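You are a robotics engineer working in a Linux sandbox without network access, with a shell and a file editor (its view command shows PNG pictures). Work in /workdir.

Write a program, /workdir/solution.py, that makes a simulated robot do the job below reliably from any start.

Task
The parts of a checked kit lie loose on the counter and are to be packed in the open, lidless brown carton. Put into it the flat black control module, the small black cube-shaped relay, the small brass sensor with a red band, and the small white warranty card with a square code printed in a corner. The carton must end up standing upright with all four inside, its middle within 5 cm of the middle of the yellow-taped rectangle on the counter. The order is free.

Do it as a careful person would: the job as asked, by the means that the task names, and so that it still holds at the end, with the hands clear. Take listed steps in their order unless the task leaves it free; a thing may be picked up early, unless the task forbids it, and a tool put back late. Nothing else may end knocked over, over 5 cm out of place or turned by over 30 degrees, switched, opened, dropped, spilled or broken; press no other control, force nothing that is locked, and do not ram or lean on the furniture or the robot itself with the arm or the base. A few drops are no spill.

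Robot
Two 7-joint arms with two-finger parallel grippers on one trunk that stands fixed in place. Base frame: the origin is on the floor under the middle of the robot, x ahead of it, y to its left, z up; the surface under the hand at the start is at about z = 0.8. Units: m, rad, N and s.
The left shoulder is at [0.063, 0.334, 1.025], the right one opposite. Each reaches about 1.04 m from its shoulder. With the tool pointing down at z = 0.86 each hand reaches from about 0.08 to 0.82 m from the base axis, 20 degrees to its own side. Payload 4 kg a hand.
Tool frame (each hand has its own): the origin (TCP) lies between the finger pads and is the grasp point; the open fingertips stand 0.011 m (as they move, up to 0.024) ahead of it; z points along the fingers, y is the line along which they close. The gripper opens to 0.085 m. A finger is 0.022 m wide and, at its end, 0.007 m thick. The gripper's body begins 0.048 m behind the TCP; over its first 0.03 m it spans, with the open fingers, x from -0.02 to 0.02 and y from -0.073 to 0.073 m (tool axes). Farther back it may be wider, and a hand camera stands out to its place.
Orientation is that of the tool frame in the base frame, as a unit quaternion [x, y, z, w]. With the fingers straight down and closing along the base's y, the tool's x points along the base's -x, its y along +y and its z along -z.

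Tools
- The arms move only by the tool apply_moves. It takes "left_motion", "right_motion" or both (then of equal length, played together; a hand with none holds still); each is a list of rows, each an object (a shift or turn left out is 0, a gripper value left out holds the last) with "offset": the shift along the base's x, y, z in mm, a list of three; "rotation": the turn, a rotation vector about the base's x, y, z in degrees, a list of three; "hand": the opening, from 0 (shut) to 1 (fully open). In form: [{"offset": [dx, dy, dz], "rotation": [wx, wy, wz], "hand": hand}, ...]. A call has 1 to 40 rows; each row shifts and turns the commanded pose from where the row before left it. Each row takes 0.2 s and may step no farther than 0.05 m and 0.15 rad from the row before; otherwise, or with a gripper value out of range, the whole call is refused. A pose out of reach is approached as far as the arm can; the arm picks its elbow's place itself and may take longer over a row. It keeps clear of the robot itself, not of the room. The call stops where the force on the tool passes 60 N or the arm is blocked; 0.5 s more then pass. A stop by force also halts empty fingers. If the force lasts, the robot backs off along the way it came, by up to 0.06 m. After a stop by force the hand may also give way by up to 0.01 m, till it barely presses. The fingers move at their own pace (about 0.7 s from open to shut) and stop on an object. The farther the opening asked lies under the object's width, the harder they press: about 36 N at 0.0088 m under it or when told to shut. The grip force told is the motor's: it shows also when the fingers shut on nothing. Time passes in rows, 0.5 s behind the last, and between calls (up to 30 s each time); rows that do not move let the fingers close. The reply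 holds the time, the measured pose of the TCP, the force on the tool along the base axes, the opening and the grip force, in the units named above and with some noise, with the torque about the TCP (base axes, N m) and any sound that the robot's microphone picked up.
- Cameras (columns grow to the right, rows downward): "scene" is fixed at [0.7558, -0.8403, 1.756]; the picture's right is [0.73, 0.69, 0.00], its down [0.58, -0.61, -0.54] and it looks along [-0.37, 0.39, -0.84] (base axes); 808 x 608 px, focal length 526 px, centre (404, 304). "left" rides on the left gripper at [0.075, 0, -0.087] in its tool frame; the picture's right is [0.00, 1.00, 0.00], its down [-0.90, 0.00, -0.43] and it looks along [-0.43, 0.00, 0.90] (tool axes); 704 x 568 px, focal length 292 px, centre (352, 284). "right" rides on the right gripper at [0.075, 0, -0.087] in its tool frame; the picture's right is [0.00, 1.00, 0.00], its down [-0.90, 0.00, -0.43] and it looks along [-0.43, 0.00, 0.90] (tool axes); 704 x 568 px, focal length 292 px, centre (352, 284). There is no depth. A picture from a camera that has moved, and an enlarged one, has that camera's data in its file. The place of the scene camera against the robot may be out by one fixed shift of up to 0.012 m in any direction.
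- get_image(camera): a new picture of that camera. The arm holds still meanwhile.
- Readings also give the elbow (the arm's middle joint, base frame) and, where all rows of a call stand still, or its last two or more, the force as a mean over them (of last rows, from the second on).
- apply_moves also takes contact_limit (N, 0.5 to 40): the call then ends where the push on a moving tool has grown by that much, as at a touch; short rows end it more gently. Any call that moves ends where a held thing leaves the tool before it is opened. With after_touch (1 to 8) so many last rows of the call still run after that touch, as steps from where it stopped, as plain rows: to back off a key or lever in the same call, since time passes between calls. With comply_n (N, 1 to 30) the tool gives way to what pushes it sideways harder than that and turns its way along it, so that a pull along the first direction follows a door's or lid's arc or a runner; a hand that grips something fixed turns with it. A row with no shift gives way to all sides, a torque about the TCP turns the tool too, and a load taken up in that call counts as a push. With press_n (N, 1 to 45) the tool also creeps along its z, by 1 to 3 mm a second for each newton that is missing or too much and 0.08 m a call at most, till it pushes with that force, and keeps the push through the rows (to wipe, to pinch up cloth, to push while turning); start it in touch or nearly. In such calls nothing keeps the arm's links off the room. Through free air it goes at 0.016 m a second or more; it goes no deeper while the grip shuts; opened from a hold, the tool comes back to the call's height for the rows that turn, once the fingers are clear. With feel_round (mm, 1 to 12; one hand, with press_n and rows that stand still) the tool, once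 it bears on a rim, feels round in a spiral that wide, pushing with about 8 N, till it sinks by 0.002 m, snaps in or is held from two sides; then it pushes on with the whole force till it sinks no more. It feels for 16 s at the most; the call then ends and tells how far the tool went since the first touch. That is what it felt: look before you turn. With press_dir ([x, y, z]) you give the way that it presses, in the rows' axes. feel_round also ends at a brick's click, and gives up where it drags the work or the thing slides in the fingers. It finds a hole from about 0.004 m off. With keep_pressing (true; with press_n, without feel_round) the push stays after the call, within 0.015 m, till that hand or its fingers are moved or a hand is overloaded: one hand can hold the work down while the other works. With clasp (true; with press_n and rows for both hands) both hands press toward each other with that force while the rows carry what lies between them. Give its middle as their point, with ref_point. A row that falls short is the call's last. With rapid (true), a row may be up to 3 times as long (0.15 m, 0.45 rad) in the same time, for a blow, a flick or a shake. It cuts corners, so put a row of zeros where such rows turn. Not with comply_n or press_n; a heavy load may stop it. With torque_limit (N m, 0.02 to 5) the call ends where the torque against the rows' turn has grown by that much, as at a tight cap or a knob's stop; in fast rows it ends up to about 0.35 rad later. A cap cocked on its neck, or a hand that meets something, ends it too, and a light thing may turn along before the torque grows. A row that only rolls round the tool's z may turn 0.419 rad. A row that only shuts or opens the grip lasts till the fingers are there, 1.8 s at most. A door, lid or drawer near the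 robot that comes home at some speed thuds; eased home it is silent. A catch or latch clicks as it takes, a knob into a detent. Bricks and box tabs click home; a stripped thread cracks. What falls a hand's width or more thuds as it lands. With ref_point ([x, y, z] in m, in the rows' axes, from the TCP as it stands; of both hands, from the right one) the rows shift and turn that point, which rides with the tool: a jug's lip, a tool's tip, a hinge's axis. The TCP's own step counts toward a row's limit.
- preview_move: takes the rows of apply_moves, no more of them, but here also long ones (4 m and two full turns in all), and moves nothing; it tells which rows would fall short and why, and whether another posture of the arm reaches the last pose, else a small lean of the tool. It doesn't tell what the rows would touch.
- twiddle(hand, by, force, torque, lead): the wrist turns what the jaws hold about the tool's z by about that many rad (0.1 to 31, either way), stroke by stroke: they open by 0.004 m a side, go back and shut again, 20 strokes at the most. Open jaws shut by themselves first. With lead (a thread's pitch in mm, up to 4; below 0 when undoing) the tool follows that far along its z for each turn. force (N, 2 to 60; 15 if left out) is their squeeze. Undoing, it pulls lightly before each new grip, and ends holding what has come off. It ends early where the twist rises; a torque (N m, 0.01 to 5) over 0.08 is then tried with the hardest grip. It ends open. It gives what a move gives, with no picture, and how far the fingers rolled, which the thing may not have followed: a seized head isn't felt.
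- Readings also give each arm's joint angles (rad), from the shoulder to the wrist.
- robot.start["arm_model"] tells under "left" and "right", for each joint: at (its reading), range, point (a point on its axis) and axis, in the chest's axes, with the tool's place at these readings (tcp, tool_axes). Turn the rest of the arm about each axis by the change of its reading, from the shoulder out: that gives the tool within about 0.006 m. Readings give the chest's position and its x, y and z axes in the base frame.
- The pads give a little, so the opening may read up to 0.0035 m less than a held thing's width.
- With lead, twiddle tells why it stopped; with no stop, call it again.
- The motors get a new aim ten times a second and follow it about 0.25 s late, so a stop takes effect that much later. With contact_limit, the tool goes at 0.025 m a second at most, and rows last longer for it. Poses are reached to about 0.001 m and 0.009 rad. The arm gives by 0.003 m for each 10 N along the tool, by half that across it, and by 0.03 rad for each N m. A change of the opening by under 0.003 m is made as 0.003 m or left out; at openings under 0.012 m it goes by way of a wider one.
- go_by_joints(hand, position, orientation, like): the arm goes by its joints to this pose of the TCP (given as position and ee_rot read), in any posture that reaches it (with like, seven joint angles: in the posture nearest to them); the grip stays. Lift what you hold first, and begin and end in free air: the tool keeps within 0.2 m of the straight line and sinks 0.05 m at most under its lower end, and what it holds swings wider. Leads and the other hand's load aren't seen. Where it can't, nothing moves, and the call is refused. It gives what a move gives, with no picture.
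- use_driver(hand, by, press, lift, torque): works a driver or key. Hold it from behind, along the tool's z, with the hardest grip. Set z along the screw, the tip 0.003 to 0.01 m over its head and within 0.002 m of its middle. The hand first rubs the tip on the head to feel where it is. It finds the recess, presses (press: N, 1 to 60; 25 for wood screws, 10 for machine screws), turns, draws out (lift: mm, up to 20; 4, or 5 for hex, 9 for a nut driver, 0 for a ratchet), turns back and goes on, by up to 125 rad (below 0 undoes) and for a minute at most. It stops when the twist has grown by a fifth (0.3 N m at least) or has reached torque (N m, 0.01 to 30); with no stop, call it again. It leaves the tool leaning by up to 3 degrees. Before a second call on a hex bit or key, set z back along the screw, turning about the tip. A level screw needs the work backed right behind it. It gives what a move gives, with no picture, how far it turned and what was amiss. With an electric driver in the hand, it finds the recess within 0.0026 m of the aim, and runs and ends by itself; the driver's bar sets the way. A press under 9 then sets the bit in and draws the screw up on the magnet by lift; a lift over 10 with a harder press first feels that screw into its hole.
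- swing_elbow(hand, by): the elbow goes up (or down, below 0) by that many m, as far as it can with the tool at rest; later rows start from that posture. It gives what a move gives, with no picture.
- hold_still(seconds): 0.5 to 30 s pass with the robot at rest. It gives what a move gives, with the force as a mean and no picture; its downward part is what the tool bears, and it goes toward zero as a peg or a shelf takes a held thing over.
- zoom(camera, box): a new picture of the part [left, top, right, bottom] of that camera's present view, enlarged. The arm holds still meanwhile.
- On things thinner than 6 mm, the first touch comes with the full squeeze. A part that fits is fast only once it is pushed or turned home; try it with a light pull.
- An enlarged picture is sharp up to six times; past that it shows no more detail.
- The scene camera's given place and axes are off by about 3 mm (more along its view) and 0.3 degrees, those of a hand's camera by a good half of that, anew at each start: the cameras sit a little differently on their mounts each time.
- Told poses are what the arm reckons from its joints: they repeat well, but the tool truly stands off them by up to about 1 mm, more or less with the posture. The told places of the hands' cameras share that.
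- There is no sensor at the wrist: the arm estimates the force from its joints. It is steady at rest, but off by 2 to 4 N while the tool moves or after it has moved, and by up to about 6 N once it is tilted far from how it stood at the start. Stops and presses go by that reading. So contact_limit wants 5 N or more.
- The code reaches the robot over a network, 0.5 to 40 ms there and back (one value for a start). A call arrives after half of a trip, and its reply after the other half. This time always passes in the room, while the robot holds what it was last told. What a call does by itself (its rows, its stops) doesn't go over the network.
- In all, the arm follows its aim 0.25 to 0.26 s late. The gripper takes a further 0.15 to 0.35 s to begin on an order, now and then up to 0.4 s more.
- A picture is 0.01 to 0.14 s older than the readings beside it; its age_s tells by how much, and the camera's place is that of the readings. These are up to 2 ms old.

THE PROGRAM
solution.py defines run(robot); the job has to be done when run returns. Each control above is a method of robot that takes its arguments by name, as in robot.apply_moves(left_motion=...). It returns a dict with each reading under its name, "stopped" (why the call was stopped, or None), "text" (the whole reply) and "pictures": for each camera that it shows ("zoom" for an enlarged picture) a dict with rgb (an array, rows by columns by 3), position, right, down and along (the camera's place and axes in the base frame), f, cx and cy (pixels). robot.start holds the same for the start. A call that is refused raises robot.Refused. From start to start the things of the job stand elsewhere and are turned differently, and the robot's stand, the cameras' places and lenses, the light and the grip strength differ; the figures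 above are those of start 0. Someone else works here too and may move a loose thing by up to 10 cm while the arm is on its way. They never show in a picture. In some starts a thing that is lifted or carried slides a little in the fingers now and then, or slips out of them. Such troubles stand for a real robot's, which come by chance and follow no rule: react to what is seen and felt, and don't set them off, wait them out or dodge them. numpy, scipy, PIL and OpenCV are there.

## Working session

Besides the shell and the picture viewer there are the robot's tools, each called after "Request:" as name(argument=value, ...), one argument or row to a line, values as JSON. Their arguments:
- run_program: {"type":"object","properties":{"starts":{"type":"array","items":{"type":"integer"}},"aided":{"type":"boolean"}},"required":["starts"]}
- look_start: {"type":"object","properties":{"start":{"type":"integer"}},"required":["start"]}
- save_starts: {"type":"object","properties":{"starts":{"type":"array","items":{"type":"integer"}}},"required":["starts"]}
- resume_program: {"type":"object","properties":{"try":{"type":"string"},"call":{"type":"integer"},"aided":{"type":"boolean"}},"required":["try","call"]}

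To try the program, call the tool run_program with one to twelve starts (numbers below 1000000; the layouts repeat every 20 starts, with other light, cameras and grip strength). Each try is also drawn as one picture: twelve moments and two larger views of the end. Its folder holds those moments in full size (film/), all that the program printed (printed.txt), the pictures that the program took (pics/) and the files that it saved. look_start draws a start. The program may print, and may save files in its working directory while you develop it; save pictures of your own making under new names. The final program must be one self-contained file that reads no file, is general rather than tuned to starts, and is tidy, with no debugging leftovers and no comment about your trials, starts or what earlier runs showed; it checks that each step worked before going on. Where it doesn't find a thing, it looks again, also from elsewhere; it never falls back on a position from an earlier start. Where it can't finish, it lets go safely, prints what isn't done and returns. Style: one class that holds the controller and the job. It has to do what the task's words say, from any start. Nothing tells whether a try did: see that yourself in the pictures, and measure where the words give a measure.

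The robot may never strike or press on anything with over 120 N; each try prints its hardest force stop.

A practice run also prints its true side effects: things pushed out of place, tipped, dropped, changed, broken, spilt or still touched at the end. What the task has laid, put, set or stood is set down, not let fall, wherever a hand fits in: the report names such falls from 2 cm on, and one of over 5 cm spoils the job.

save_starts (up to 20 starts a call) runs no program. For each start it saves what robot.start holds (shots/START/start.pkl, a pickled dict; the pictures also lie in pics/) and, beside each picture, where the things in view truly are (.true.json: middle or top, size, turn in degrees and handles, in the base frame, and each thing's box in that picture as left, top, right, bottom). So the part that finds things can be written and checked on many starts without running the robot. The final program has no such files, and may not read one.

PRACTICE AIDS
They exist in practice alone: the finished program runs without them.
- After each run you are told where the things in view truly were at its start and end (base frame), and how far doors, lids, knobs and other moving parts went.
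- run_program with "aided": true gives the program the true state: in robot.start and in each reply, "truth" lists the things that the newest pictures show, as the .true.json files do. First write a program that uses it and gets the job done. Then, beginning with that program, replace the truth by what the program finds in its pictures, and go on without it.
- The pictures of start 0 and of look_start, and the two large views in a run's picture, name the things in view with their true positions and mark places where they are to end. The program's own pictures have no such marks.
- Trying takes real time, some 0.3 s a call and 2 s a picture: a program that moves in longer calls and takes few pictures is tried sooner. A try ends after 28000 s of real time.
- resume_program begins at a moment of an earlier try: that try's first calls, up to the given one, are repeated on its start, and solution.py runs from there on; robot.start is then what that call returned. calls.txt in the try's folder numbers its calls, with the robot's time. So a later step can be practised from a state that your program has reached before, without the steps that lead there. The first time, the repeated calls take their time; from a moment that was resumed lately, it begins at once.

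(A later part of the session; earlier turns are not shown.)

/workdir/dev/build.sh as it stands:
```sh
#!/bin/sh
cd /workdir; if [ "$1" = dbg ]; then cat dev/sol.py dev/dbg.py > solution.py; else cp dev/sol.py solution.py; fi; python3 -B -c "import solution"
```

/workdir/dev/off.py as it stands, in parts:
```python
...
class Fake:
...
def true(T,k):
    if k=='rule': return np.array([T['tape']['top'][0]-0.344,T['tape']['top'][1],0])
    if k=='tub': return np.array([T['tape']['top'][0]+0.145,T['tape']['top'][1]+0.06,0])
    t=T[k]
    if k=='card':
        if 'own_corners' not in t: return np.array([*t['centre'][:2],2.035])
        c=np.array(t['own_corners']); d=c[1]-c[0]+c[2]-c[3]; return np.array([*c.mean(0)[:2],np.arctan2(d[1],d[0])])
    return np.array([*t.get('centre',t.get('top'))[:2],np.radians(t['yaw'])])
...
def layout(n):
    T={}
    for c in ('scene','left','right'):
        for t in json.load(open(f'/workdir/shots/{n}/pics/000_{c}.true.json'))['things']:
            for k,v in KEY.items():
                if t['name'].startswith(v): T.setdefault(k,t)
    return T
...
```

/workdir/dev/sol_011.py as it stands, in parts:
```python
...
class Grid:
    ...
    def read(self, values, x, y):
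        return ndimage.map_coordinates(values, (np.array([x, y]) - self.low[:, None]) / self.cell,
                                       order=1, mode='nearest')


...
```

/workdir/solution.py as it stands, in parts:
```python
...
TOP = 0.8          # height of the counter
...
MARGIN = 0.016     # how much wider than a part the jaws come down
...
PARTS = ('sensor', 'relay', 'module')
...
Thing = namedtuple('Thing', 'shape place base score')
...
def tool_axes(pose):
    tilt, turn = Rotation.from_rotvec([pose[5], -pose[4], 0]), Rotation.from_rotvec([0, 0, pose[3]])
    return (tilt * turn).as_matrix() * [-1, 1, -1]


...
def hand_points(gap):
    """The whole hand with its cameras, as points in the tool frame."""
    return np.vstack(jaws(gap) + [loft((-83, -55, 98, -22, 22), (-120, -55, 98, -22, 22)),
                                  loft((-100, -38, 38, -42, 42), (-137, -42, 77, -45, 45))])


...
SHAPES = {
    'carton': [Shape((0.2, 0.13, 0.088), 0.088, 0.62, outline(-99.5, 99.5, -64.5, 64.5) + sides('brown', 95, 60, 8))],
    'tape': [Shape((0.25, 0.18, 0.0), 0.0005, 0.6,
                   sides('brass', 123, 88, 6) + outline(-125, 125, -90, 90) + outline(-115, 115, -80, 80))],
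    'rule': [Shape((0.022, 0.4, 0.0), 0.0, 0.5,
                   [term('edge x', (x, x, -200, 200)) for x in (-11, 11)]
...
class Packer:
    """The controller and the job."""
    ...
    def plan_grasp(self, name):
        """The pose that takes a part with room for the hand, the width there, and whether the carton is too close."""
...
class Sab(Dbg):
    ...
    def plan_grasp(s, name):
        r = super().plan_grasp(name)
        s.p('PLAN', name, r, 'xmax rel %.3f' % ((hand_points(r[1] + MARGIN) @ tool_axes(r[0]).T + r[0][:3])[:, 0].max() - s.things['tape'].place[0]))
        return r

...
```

Request:
run_program(
  starts=[215,209,216,204],
  aided=true,
)

```text
start 215: the program ran to its end; ended at 430 s after 267 calls; force stops 0; side effects: none; picture: runs/015_start215/film.png
truly, at the start (base frame, m): control module M 4108 middle [0.54, -0.08, 0.813], turned 126.0 degrees; open carton middle [0.415, -0.354, 0.844], turned 91.0 degrees; relay middle [0.47, -0.202, 0.813], turned -45.0 degrees; temperature sensor middle [0.758, -0.15, 0.809], turned -108.0 degrees; warranty card middle [0.47, -0.58, 0.8], its own corners [[0.413, -0.55, 0.8], [0.46, -0.644, 0.8], [0.527, -0.61, 0.8], [0.48, -0.516, 0.8]], 100% lying open; packing area top [0.695, -0.56, 0.8], turned -90.0 degrees; cable lug middle [0.66, -0.046, 0.811], turned -95.0 degrees; right catch middle [0.698, 0.092, 0.844], turned to 0.0 degrees (shut 0.0, open 110.0); cable lug middle [0.675, -0.017, 0.812], turned 69.0 degrees; cable lug middle [0.661, -0.04, 0.808], turned -27.0 degrees; cable lug middle [0.672, -0.072, 0.815], turned 172.0 degrees; cable lug middle [0.666, -0.048, 0.804], turned -139.0 degrees; cable lug middle [0.668, -0.061, 0.807], turned 96.0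 degrees; cable lug middle [0.686, -0.033, 0.807], turned -44.0 degrees; cable lug middle [0.679, -0.064, 0.807], turned 95.0 degrees; cable lug middle [0.701, -0.039, 0.815], turned 156.0 degrees
truly, at the end (base frame, m): control module M 4108 middle [0.697, -0.582, 0.817], turned 180.0 degrees; open carton middle [0.697, -0.562, 0.844], turned 90.0 degrees; relay middle [0.669, -0.507, 0.817], turned -91.0 degrees; temperature sensor middle [0.884, 0.025, 0.809], turned -177.0 degrees; warranty card middle [0.712, -0.582, 0.83], its own corners [[0.675, -0.529, 0.83], [0.674, -0.634, 0.83], [0.749, -0.635, 0.83], [0.75, -0.53, 0.83]], 100% lying open; packing area top [0.695, -0.56, 0.8], turned -90.0 degrees; weighing tub middle [0.84, -0.5, 0.843], turned -90.0 degrees; goods-in pad middle [0.695, -0.77, 0.804], turned 180.0 degrees; right catch middle [0.374, 0.314, 0.83], turned to 110.0 degrees (shut 0.0, open 110.0); mailer tuck flap middle [0.825, -0.749, 0.838], turned to 0.5 degrees (shut -17.0, open 90.0); mailer tab middle [0.822, -0.77, 0.85], turned to 0.0 degrees (shut 0.0, open 150.0); organiser lid middle [0.602, 0.387, 0.884], turned to 147.0 degrees (shut 0.0, open 140.0); tub of nuts middle [0.95, -0.54, 0.843], turned -90.0 degrees; test button middle [0.924, -0.368, 0.855], slid to -0.0 (shut 0.0, open 0.003); marker pen middle [0.8, -0.27, 0.809], turned -85.0 degrees; open organiser middle [0.46, 0.388, 0.821], turned -90.0 degrees
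truly, parts that move: right catch turns from 0 (shut) to 110 (open) degrees: 0 at the start, 0 to 110 on the way, 110 at the end; organiser lid turns from 0 (shut) to 140 (open) degrees: 147 at the start, -0 to 147 on the way, 147 at the end; left catch turns from 0 (shut) to 110 (open) degrees: 110 at the start, 110 to 110 on the way, 110 at the end; left catch turns from 0 (shut) to 110 (open) degrees: 0 at the start, 0 to 0 on the way, 0 at the end; box lid turns from 0 (shut) to 125 (open) degrees: -0 at the start, -0 to -0 on the way, -0 at the end; mailer tab turns from 0 (shut) to 150 (open) degrees: 0 at the start, 0 to 0 on the way, 0 at the end; mailer tuck flap turns from -17 (shut) to 90 (open) degrees: 0.5 at the start, 0.5 to 0.5 on the way, 0.5 at the end; mailer lid turns from 0 (shut) to 125 (open) degrees: -0 at the start, -0 to -0 on the way, -0 at the end
Setback: SAB moved sensor.
Setback: the sensor is no longer where it was.
Setback: the arm does not reach.
Setback: the arm does not reach.
Setback: the arm does not reach.
Setback: the arm does not reach.
Not done: the sensor is not in the carton.

start 209: the program ran to its end; ended at 397 s after 229 calls; force stops 0; side effects: none; picture: runs/015_start209/film.png
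truly, at the start (base frame, m): control module M 4108 middle [0.36, -0.073, 0.813], turned -160.0 degrees; open carton middle [0.389, -0.481, 0.844], turned 87.0 degrees; relay middle [0.516, -0.239, 0.813], turned -63.0 degrees; temperature sensor middle [0.729, -0.522, 0.809], turned 169.0 degrees; warranty card middle [0.37, -0.68, 0.8], its own corners [[0.313, -0.65, 0.8], [0.36, -0.744, 0.8], [0.427, -0.71, 0.8], [0.38, -0.616, 0.8]], 100% lying open; packing area top [0.595, -0.66, 0.8], turned -90.0 degrees; right catch middle [0.598, -0.008, 0.844], turned to 0.0 degrees (shut 0.0, open 110.0); left catch middle [0.577, 0.141, 0.844], turned to 0.0 degrees (shut 0.0, open 110.0); cable lug middle [0.575, -0.117, 0.812], turned 69.0 degrees; organiser lid middle [0.662, 0.077, 0.845], turned to -0.0 degrees (shut 0.0, open 140.0); cable lug middle [0.56, -0.146, 0.811], turned -95.0 degrees; cable lug middle [0.561, -0.14, 0.808], turned -27.0 degrees; cable lug middle [0.586, -0.133, 0.807], turned -44.0 degrees; cable lug middle [0.566, -0.148, 0.804], turned -139.0 degrees; cable lug middle [0.601, -0.139, 0.815], turned 156.0 degrees; cable lug middle [0.572, -0.172, 0.815], turned 172.0 degrees
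truly, at the end (base frame, m): control module M 4108 middle [0.595, -0.68, 0.817], turned -180.0 degrees; open carton middle [0.595, -0.66, 0.844], turned 90.0 degrees; relay middle [0.567, -0.606, 0.817], turned -90.0 degrees; temperature sensor middle [0.624, -0.6, 0.813], turned -90.0 degrees; warranty card middle [0.601, -0.68, 0.83], its own corners [[0.564, -0.627, 0.83], [0.563, -0.732, 0.83], [0.638, -0.732, 0.83], [0.639, -0.627, 0.83]], 100% lying open; packing area top [0.595, -0.66, 0.8], turned -90.0 degrees; weighing tub middle [0.74, -0.6, 0.843], turned -90.0 degrees; organiser lid middle [0.502, 0.287, 0.884], turned to 147.0 degrees (shut 0.0, open 140.0); goods-in pad middle [0.595, -0.87, 0.804], turned 180.0 degrees; open organiser middle [0.36, 0.288, 0.821], turned -90.0 degrees; mailer tab middle [0.722, -0.87, 0.85], turned to 0.0 degrees (shut 0.0, open 150.0); tub of nuts middle [0.85, -0.64, 0.843], turned -90.0 degrees; test button middle [0.824, -0.468, 0.855], slid to -0.0 (shut 0.0, open 0.003); marker pen middle [0.7, -0.37, 0.809], turned -85.0 degrees; left catch middle [0.276, 0.364, 0.83], turned to 110.0 degrees (shut 0.0, open 110.0); right catch middle [0.274, 0.214, 0.83], turned to 110.0 degrees (shut 0.0, open 110.0)
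truly, parts that move: right catch turns from 0 (shut) to 110 (open) degrees: 0 at the start, 0 to 110 on the way, 110 at the end; left catch turns from 0 (shut) to 110 (open) degrees: 0 at the start, 0 to 110 on the way, 110 at the end; organiser lid turns from 0 (shut) to 140 (open) degrees: -0 at the start, -0 to 147 on the way, 147 at the end; left catch turns from 0 (shut) to 110 (open) degrees: 110 at the start, 110 to 110 on the way, 110 at the end; box lid turns from 0 (shut) to 125 (open) degrees: -0 at the start, -0 to -0 on the way, -0 at the end; left catch turns from 0 (shut) to 110 (open) degrees: 0 at the start, 0 to 0 on the way, 0 at the end; calculator plus key slides from 0 (shut) to 2 (open) mm: -0 at the start, -0 to -0 on the way, -0 at the end; calculator point key slides from 0 (shut) to 2 (open) mm: -0 at the start, -0 to -0 on the way, -0 at the end
Setback: SAB moved relay.
All four are in the carton, and it stands in the rectangle.

start 216: the program ran to its end; ended at 390 s after 229 calls; force stops 0; side effects: none; picture: runs/015_start216/film.png
truly, at the start (base frame, m): control module M 4108 middle [0.336, -0.221, 0.813], turned 47.0 degrees; open carton middle [0.356, -0.466, 0.844], turned -165.0 degrees; relay middle [0.615, -0.232, 0.813], turned 147.0 degrees; temperature sensor middle [0.39, -0.339, 0.809], turned 170.0 degrees; warranty card middle [0.37, -0.63, 0.8], its own corners [[0.313, -0.6, 0.8], [0.36, -0.694, 0.8], [0.427, -0.66, 0.8], [0.38, -0.566, 0.8]], 100% lying open; packing area top [0.595, -0.61, 0.8], turned -90.0 degrees; right catch middle [0.598, 0.042, 0.844], turned to 0.0 degrees (shut 0.0, open 110.0); cable lug middle [0.575, -0.067, 0.812], turned 69.0 degrees; cable lug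 middle [0.56, -0.096, 0.811], turned -95.0 degrees; cable lug middle [0.561, -0.09, 0.808], turned -27.0 degrees; cable lug middle [0.572, -0.121, 0.815], turned 172.0 degrees; cable lug middle [0.586, -0.083, 0.807], turned -44.0 degrees; cable lug middle [0.566, -0.098, 0.804], turned -139.0 degrees; cable lug middle [0.568, -0.111, 0.807], turned 96.0 degrees; cable lug middle [0.601, -0.089, 0.815], turned 156.0 degrees; cable lug middle [0.579, -0.114, 0.807], turned 95.0 degrees
truly, at the end (base frame, m): control module M 4108 middle [0.596, -0.632, 0.817], turned 0.0 degrees; open carton middle [0.596, -0.611, 0.844], turned -90.0 degrees; relay middle [0.568, -0.558, 0.817], turned 90.0 degrees; temperature sensor middle [0.623, -0.552, 0.813], turned 91.0 degrees; warranty card middle [0.6, -0.631, 0.83], its own corners [[0.564, -0.578, 0.83], [0.562, -0.683, 0.83], [0.637, -0.684, 0.83], [0.639, -0.579, 0.83]], 100% lying open; packing area top [0.595, -0.61, 0.8], turned -90.0 degrees; weighing tub middle [0.74, -0.55, 0.843], turned -90.0 degrees; organiser lid middle [0.502, 0.337, 0.884], turned to 147.0 degrees (shut 0.0, open 140.0); goods-in pad middle [0.595, -0.82, 0.804], turned 180.0 degrees; mailer tuck flap middle [0.725, -0.799, 0.838], turned to 0.5 degrees (shut -17.0, open 90.0); mailer tab middle [0.722, -0.82, 0.85], turned to 0.0 degrees (shut 0.0, open 150.0); open organiser middle [0.36, 0.338, 0.821], turned -90.0 degrees; tub of nuts middle [0.85, -0.59, 0.843], turned -90.0 degrees; right catch middle [0.274, 0.264, 0.83], turned to 110.0 degrees (shut 0.0, open 110.0); test button middle [0.824, -0.418, 0.855], slid to -0.0 (shut 0.0, open 0.003); marker pen middle [0.7, -0.32, 0.809], turned -85.0 degrees
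truly, parts that move: right catch turns from 0 (shut) to 110 (open) degrees: 0 at the start, 0 to 110 on the way, 110 at the end; organiser lid turns from 0 (shut) to 140 (open) degrees: 147 at the start, 147 to 147 on the way, 147 at the end; right catch turns from 0 (shut) to 110 (open) degrees: 110 at the start, 110 to 110 on the way, 110 at the end; left catch turns from 0 (shut) to 110 (open) degrees: 0 at the start, 0 to 0 on the way, 0 at the end; calculator equals key slides from 0 (shut) to 2 (open) mm: -0 at the start, -0 to -0 on the way, -0 at the end; calculator point key slides from 0 (shut) to 2 (open) mm: -0 at the start, -0 to -0 on the way, -0 at the end; organiser lid turns from 0 (shut) to 140 (open) degrees: -0 at the start, -0 to -0 on the way, -0 at the end; calculator double zero key slides from 0 (shut) to 2 (open) mm: -0 at the start, -0 to -0 on the way, -0 at the end
Setback: SAB moved sensor.
All four are in the carton, and it stands in the rectangle.

start 204: the program ran to its end; ended at 419 s after 231 calls; force stops 0; side effects: none; picture: runs/015_start204/film.png
truly, at the start (base frame, m): control module M 4108 middle [0.341, -0.153, 0.813], turned 75.0 degrees; open carton middle [0.557, -0.375, 0.844], turned -15.0 degrees; relay middle [0.639, -0.177, 0.813], turned 170.0 degrees; temperature sensor middle [0.655, -0.588, 0.809], turned -61.0 degrees; warranty card middle [0.42, -0.63, 0.8], its own corners [[0.363, -0.6, 0.8], [0.41, -0.694, 0.8], [0.477, -0.66, 0.8], [0.43, -0.566, 0.8]], 100% lying open; packing area top [0.645, -0.61, 0.8], turned -90.0 degrees; cable lug middle [0.61, -0.096, 0.811], turned -95.0 degrees; cable lug middle [0.611, -0.09, 0.808], turned -27.0 degrees; cable lug middle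 [0.625, -0.067, 0.812], turned 69.0 degrees
truly, at the end (base frame, m): control module M 4108 middle [0.645, -0.639, 0.817], turned 1.0 degrees; open carton middle [0.644, -0.612, 0.844], turned -90.0 degrees; relay middle [0.616, -0.559, 0.817], turned 89.0 degrees; temperature sensor middle [0.665, -0.556, 0.813], turned -9.0 degrees; warranty card middle [0.666, -0.634, 0.83], its own corners [[0.628, -0.582, 0.829], [0.629, -0.687, 0.83], [0.704, -0.686, 0.83], [0.703, -0.581, 0.83]], 99% lying open; packing area top [0.645, -0.61, 0.8], turned -90.0 degrees; weighing tub middle [0.79, -0.55, 0.843], turned -90.0 degrees; organiser lid middle [0.552, 0.337, 0.884], turned to 147.0 degrees (shut 0.0, open 140.0); goods-in pad middle [0.645, -0.82, 0.804], turned 180.0 degrees; right catch middle [0.324, 0.264, 0.83], turned to 110.0 degrees (shut 0.0, open 110.0); mailer tuck flap middle [0.775, -0.799, 0.838], turned to 0.5 degrees (shut -17.0, open 90.0); open organiser middle [0.41, 0.338, 0.821], turned -90.0 degrees; mailer tab middle [0.772, -0.82, 0.85], turned to 0.0 degrees (shut 0.0, open 150.0); left catch middle [0.325, 0.414, 0.83], turned to 110.0 degrees (shut 0.0, open 110.0); tub of nuts middle [0.9, -0.59, 0.843], turned -90.0 degrees; test button middle [0.874, -0.418, 0.855], slid to -0.0 (shut 0.0, open 0.003)
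truly, parts that move: organiser lid turns from 0 (shut) to 140 (open) degrees: 147 at the start, -0 to 147 on the way, 147 at the end; right catch turns from 0 (shut) to 110 (open) degrees: 110 at the start, 0 to 110 on the way, 110 at the end; left catch turns from 0 (shut) to 110 (open) degrees: 110 at the start, 110 to 110 on the way, 110 at the end; left catch turns from 0 (shut) to 110 (open) degrees: 0 at the start, 0 to 0 on the way, 0 at the end; box lid turns from 0 (shut) to 125 (open) degrees: -0 at the start, -0 to -0 on the way, -0 at the end; mailer tab turns from 0 (shut) to 150 (open) degrees: 0 at the start, 0 to 0 on the way, 0 at the end; mailer tuck flap turns from -17 (shut) to 90 (open) degrees: 0.5 at the start, 0.5 to 0.5 on the way, 0.5 at the end; mailer lid turns from 0 (shut) to 125 (open) degrees: -0 at the start, -0 to -0 on the way, -0 at the end
Setback: SAB moved sensor.
All four are in the carton, and it stands in the rectangle.
```

```bash
cd /workdir; dev/build.sh; for s in 215 209 216 204; do echo == $s; grep -E "PLAN|STOP|LIMIT|TRUTH|SOUND" runs/015_start$s/dbg.txt | cut -c1-200; done; sed -n '/LIMIT/,$p' runs/015_start215/dbg.txt | grep -E "fit sensor|confirm sensor|take|release" | head -16| cut -c1-150; sed -n '/release sensor/,$p' runs/015_start204/dbg.txt | cut -c1-170 | head -70
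```

```text
== 215
 80.2 #24 LIMIT looks done
 87.9 #27 PLAN sensor (array([ 0.753, -0.148,  0.828,  2.836,  0.083, -0.026]), 0.021, np.False_) xmax rel 0.150
120.4 #28 TRUTH sensor moved [0.089 0.089 0.   ]
163.9 #46 PLAN sensor (array([ 0.838, -0.06 ,  0.827,  3.209,  0.432,  0.029]), 0.044, np.False_) xmax rel 0.198
172.0 #46 TRUTH sensor moved [0.037 0.086 0.   ]
192.1 #52 PLAN relay (array([ 0.467, -0.204,  0.827,  3.929,  0.   ,  0.   ]), 0.028, np.False_) xmax rel -0.142
231.5 #59 PLAN module (array([ 0.54 , -0.08 ,  0.819,  2.207,  0.   ,  0.   ]), 0.07, np.False_) xmax rel -0.073
357.2 #84 TRUTH carton moved [ 0.282 -0.208  0.   ]
383.2 #90 TRUTH card moved [-0.122  0.     0.   ]
== 209
 89.2 #24 LIMIT looks done
 98.7 #27 PLAN sensor (array([ 0.728, -0.516,  0.829,  1.377,  0.085, -0.017]), 0.021, np.False_) xmax rel 0.196
141.3 #34 PLAN relay (array([ 0.512, -0.24 ,  0.827,  3.634,  0.   ,  0.   ]), 0.028, np.False_) xmax rel 0.014
174.6 #35 TRUTH relay moved [0.22  0.083 0.   ]
219.6 #53 PLAN relay (array([ 0.734, -0.159,  0.828,  4.714,  0.087,  0.   ]), 0.028, np.False_) xmax rel 0.201
263.3 #60 PLAN module (array([ 0.36 , -0.073,  0.819,  3.498,  0.   ,  0.   ]), 0.07, np.False_) xmax rel -0.135
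329.5 #65 TRUTH carton moved [ 0.206 -0.179  0.   ]
356.3 #71 TRUTH card moved [-0.121  0.     0.   ]
== 216
 76.0 #24 LIMIT looks done
 91.2 #27 PLAN sensor (array([ 0.39 , -0.336,  0.827,  1.379,  0.   ,  0.   ]), 0.021, np.False_) xmax rel -0.135
123.7 #28 TRUTH sensor moved [0.348 0.227 0.   ]
165.9 #46 PLAN sensor (array([ 0.736, -0.109,  0.829,  4.725,  0.087,  0.001]), 0.021, np.False_) xmax rel 0.202
212.1 #53 PLAN relay (array([ 0.617, -0.229,  0.827,  4.154,  0.   ,  0.   ]), 0.028, np.False_) xmax rel 0.101
253.9 #60 PLAN module (array([ 0.336, -0.222,  0.819,  3.971,  0.   ,  0.   ]), 0.07, np.False_) xmax rel -0.173
321.1 #65 TRUTH carton moved [ 0.24  -0.145  0.   ]
347.5 #71 TRUTH card moved [-0.12   0.001  0.   ]
== 204
 83.0 #24 LIMIT looks done
 89.7 #27 PLAN sensor (array([ 0.651, -0.591,  0.827,  3.646,  0.   ,  0.   ]), 0.021, np.False_) xmax rel 0.103
126.4 #28 TRUTH sensor moved [0.14  0.484 0.   ]
169.4 #46 PLAN sensor (array([ 0.789, -0.106,  0.827,  3.17 ,  0.347,  0.01 ]), 0.044, np.False_) xmax rel 0.210
224.0 #53 PLAN relay (array([ 0.64 , -0.174,  0.827,  4.549,  0.   ,  0.   ]), 0.028, np.False_) xmax rel 0.067
277.8 #60 PLAN module (array([ 0.341, -0.153,  0.819,  4.462,  0.   ,  0.   ]), 0.07, np.False_) xmax rel -0.227
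349.9 #65 TRUTH carton moved [ 0.087 -0.237  0.   ]
376.8 #71 TRUTH card moved [-0.122  0.001  0.   ]
 87.9 #27 fit sensor 0 v3 b0.800 e(-0.4 1.0 0.5) 0.89
 93.1 #28 confirm sensor e(-1.3 1.8 -0.6) 0.88 shift [ -0.918   0.779 -18.544]
 93.1 #28 fit sensor 0 v1 b0.800 e(-1.3 1.8 -0.6) 0.88
 97.0 #28 take sensor [ 0.754 -0.148  0.828  2.838  0.085 -0.025] gap 0.0208 27.8
111.1 #28 release sensor [ 0.836 -0.062  0.831  1.566  0.446  0.153] gap 0.0208 [0.758, -0.15, 0.809]
121.8 #30 fit sensor 0 v2 b0.804 e(-469.3 -199.5 99.6) 0.43
121.8 #30 fit sensor 0 v2 b0.830 e(-481.3 -200.5 87.2) 0.44
131.4 #33 fit sensor 0 v3 b0.800 e(-375.0 -392.6 80.9) 0.41
156.4 #43 fit sensor 0 v10 b0.800 e(0.3 1.1 0.1) 0.79
163.9 #46 fit sensor 0 v3 b0.800 e(-0.3 1.4 0.8) 0.80
172.0 #47 confirm sensor e(-39.2 -77.8 -2.0) 0.18 shift [ -1.875   6.851 -50.273]
172.0 #47 fit sensor 0 v1 b0.800 e(-57.9 -105.8 -176.7) 0.27
184.0 #49 fit sensor 0 v2 b0.804 e(-505.9 -286.8 95.3) 0.45
184.0 #49 fit sensor 0 v2 b0.830 e(-519.0 -286.4 89.1) 0.43
201.6 #53 take relay [ 0.467 -0.203  0.827  3.927  0.     0.   ] gap 0.0279 27.9
217.2 #54 release relay [ 0.384 -0.308  0.84   3.148 -0.005  0.35 ] gap 0.0279 [0.387, -0.301, 0.945]
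114.4 #28 release sensor [ 0.784 -0.111  0.828  4.712  0.25   0.079] gap 0.0207 [0.655, -0.588, 0.809]
119.2 #28 SETBACK
126.4 #28 TRUTH sensor moved [0.14  0.484 0.   ]
127.8 #30 fit carton 0 v2 b0.800 e(-0.6 -0.1 -0.4) 0.93
127.8 #30 fit module alt v2 b0.830 e(151.0 -211.8 -3.7) 0.46
127.8 #30 fit module alt v2 b0.830 e(155.1 -213.9 -1.1) 0.44
127.8 #30 fit sensor 0 v2 b0.804 e(-293.3 -197.3 64.6) 0.45
127.8 #30 fit sensor 0 v2 b0.830 e(-318.4 -218.3 156.2) 0.46
127.8 #30 packed [] {}
127.8 #30 == pack_part sensor
136.4 #33 fit sensor 0 v3 b0.800 e(-160.7 -365.2 -33.9) 0.30
162.0 #43 fit sensor 0 v10 b0.800 e(2.0 -2.1 0.8) 0.81
169.4 #46 fit sensor 0 v3 b0.800 e(0.8 -1.8 0.7) 0.82
169.4 #46 PLAN sensor (array([ 0.789, -0.106,  0.827,  3.17 ,  0.347,  0.01 ]), 0.044, np.False_) xmax rel 0.210
177.7 #47 confirm sensor e(-0.6 -1.2 1.4) 0.89 shift [-1.332  0.617 13.192]
177.7 #47 fit sensor 0 v1 b0.800 e(-0.6 -1.2 1.7) 0.89
181.9 #47 take sensor [ 0.789 -0.106  0.826  3.166  0.352  0.004] gap 0.0441 21.1
189.4 #48 confirm carton e(-0.1 -2.6 -0.5) 0.61 shift [ 0.534 -2.492 -2.309]
189.4 #48 fit carton 0 v1 b0.800 e(0.5 -2.6 -0.2) 0.61
199.3 #48 release sensor [ 0.526 -0.339  0.838  4.446 -0.343  0.098] gap 0.0441 [0.52, -0.336, 0.943]
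211.7 #50 fit carton 0 v2 b0.800 e(-1.0 -0.1 -0.2) 0.91
211.7 #50 fit module alt v2 b0.830 e(150.6 -211.1 -2.2) 0.46
211.7 #50 fit module alt v2 b0.830 e(154.4 -213.8 -1.2) 0.41
211.7 #50 fit sensor 0 v2 b0.804 e(-1.0 -0.4 1.1) 0.74
211.7 #50 packed ['sensor'] {'sensor': (0.813, 0)}
211.7 #50 == pack_part relay
224.0 #53 fit relay 0 v3 b0.800 e(0.6 -0.9 0.7) 0.90
224.0 #53 PLAN relay (array([ 0.64 , -0.174,  0.827,  4.549,  0.   ,  0.   ]), 0.028, np.False_) xmax rel 0.067
230.1 #54 confirm relay e(0.5 -0.1 -0.7) 0.85 shift [ -0.086   0.751 -23.89 ]
230.1 #54 fit relay 0 v1 b0.800 e(0.6 -0.2 -0.7) 0.85
234.3 #54 take relay [ 0.64  -0.175  0.826  4.55   0.003 -0.   ] gap 0.0279 21.0
239.7 #55 confirm carton e(0.1 -0.3 -0.5) 0.57 shift [ 1.069 -0.187 -5.353]
239.7 #55 fit carton 0 v1 b0.800 e(0.0 -0.4 -0.9) 0.58
248.4 #55 touch 6.0 gap 0.0279
250.3 #55 release relay [ 0.506 -0.388  0.837  4.444 -0.339  0.09 ] gap 0.0279 [0.501, -0.389, 0.948]
262.8 #57 fit carton 0 v2 b0.800 e(-1.0 -0.1 0.1) 0.93
262.8 #57 fit relay 0 v2 b0.804 e(-0.8 -0.2 -0.8) 0.82
262.8 #57 fit module alt v2 b0.830 e(144.8 -210.7 -3.3) 0.48
262.8 #57 fit module alt v2 b0.830 e(151.8 -215.5 0.2) 0.42
262.8 #57 fit sensor 0 v2 b0.804 e(-0.9 -0.6 0.1) 0.75
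262.8 #57 packed ['relay', 'sensor'] {'relay': (0.817, 0), 'sensor': (0.813, 0)}
262.8 #57 == pack_part module
269.5 #57 unwind [ 1.42 -0.08  0.98  1.99  0.06  1.19 -0.72] [ 0.56 -0.02  0.17  1.97  0.    1.19 -0.65] [ 0.323 -0.22   1.02   2.887 -0.001  0.004] None dt 3.5 None
277.8 #60 fit module 0 v3 b0.800 e(-0.2 -0.5 0.6) 0.89
277.8 #60 PLAN module (array([ 0.341, -0.153,  0.819,  4.462,  0.   ,  0.   ]), 0.07, np.False_) xmax rel -0.227
285.8 #61 confirm module e(0.5 -0.9 -0.5) 0.87 shift [  0.652  -0.389 -20.   ]
285.8 #61 fit module 0 v1 b0.800 e(0.5 -0.9 -0.4) 0.87
290.3 #61 take module [ 0.341 -0.154  0.819  4.469  0.002  0.004] gap 0.0705 21.4
296.2 #62 confirm carton e(1.8 1.4 -0.4) 0.57 shift [ 2.744  1.476 -9.296]
296.2 #62 fit carton 0 v1 b0.800 e(1.5 -1.2 -0.2) 0.57
305.1 #62 touch 5.8 gap 0.0699
307.0 #62 release module [ 0.579 -0.381  0.834  4.449  0.255 -0.072] gap 0.0699 [0.581, -0.381, 0.954]
319.2 #64 fit carton 0 v2 b0.800 e(-1.0 -0.1 0.1) 0.92
319.2 #64 fit relay 0 v2 b0.804 e(-0.9 -0.2 -0.8) 0.77
319.2 #64 fit module 0 v2 b0.804 e(-1.1 0.4 0.5) 0.83
319.2 #64 fit sensor 0 v2 b0.804 e(-1.0 -0.3 0.2) 0.75
319.2 #64 packed ['module', 'relay', 'sensor'] {'relay': (0.817, 0), 'module': (0.817, 0), 'sensor': (0.813, 0)}
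319.2 #64 == carry_carton [ 0.644 -0.61   1.569]
323.7 #65 confirm carton e(-0.5 -0.1 -0.1) 0.76 shift [ 0.497 -0.014 -3.685]
323.7 #65 fit carton 0 v1 b0.800 e(-0.2 0.0 -0.7) 0.75
330.9 #65 take carton [ 0.54  -0.437  0.883  2.881  0.    -0.   ] gap 0.0029 16.5
342.1 #65 touch 6.8 gap 0.0029
342.8 #65 release carton [ 0.58  -0.611  0.883  1.565  0.     0.   ] gap 0.0029 [0.557, -0.375, 0.844]
349.9 #65 TRUTH carton moved [ 0.087 -0.237  0.   ]
351.3 #67 fit carton 0 v2 b0.800 e(-0.8 0.2 -0.2) 0.95
351.3 #67 fit relay 0 v2 b0.804 e(0.1 -1.3 0.7) 0.83
351.3 #67 fit module 0 v2 b0.804 e(-0.9 -0.7 -0.4) 0.89
351.3 #67 fit sensor 0 v2 b0.804 e(0.2 -1.5 3.2) 0.73
351.3 #67 packed ['module', 'relay', 'sensor'] {'relay': (0.817, 0), 'module': (0.817, 0), 'sensor': (0.813, 0)}
351.3 #67 == pack_card
```

```bash
cd /workdir; cat > /tmp/h.py <<'EOF'
exec(open('/workdir/dev/off.py').read())
p=Packer(Fake(0)); far=[]
for n in range(20):
    T=layout(n)
    for k in PARTS:
        if k in T: far.append((round(np.hypot(*(true(T,k)[:2]-p.shoulder[:2])),3),n,k))
print(sorted(far)[-6:])
p.clutter=lambda x,y: np.ones_like(x); p.area[1,0]=0.9
for name in ('sensor','relay','module'):
  for d in (0.78,0.81,0.84,0.87,0.9):
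    out=[]
    for yaw in np.linspace(0,np.pi/2,4):
        p.things={name:Thing(SHAPES[name][0],np.r_[p.shoulder[:2]+[d,0],yaw],TOP,1)}
        t0=time.time()
        try:
            pose,w,_=p.plan_grasp(name); low=(hand_points(w+MARGIN)@tool_axes(pose).T+pose[:3]); back=hand_points(w+MARGIN)[:,2]<-0.02
            out.append('w%2.0f l%.2f z%.3f'%(w*1e3,np.hypot(*pose[4:]),low[back,2].min()))
        except Setback: out.append('   -   ')
    print(name,d,' | '.join(out),'%.1fs'%(time.time()-t0))
EOF
python3 /tmp/h.py
```

```text
[(np.float64(0.692), 8, 'sensor'), (np.float64(0.694), 9, 'sensor'), (np.float64(0.694), 14, 'sensor'), (np.float64(0.701), 5, 'sensor'), (np.float64(0.722), 15, 'sensor'), (np.float64(0.745), 19, 'sensor')]
sensor 0.78 w44 l0.35 z0.842 | w21 l0.35 z0.845 | w21 l0.35 z0.845 | w21 l0.35 z0.845 0.3s
sensor 0.81 w44 l0.35 z0.842 | w44 l0.43 z0.840 | w21 l0.43 z0.843 | w21 l0.35 z0.845 0.3s
sensor 0.84 w44 l0.43 z0.840 | w44 l0.52 z0.838 | w21 l0.52 z0.841 | w21 l0.43 z0.843 0.3s
sensor 0.87 w44 l0.52 z0.838 | w44 l0.55 z0.832 | w21 l0.53 z0.838 | w21 l0.52 z0.841 0.1s
sensor 0.9    -    |    -    |    -    |    -    0.1s
relay 0.78 w28 l0.26 z0.839 | w28 l0.36 z0.843 | w28 l0.43 z0.844 | w28 l0.43 z0.844 0.2s
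relay 0.81 w37 l0.52 z0.843 | w28 l0.47 z0.838 | w28 l0.53 z0.839 | w28 l0.52 z0.842 0.2s
relay 0.84 w37 l0.52 z0.843 | w28 l0.53 z0.839 | w28 l0.53 z0.839 | w28 l0.52 z0.842 0.2s
relay 0.87 w37 l0.52 z0.843 | w37 l0.53 z0.840 | w28 l0.55 z0.836 | w28 l0.52 z0.842 0.2s
relay 0.9    -    |    -    |    -    |    -    0.2s
module 0.78 w70 l0.35 z0.839 | w70 l0.43 z0.837 | w70 l0.36 z0.837 | w70 l0.26 z0.836 0.1s
module 0.81 w70 l0.52 z0.836 | w70 l0.52 z0.836 | w70 l0.47 z0.835 |    -    0.0s
module 0.84 w70 l0.52 z0.836 | w70 l0.52 z0.836 | w70 l0.51 z0.832 |    -    0.0s
module 0.87 w70 l0.52 z0.836 | w70 l0.55 z0.833 |    -    |    -    0.0s
module 0.9    -    |    -    |    -    |    -    0.0s
```

```bash
cd /workdir && cat dev/build.sh && bash dev/build.sh && wc solution.py && awk 'length>120' solution.py | head && python3 -c "import ast;ast.parse(open('solution.py').read())"
```

```text
#!/bin/sh
cd /workdir; if [ "$1" = dbg ]; then cat dev/sol.py dev/dbg.py > solution.py; else cp dev/sol.py solution.py; fi; python3 -B -c "import solution"
  987  6288 51194 solution.py
```

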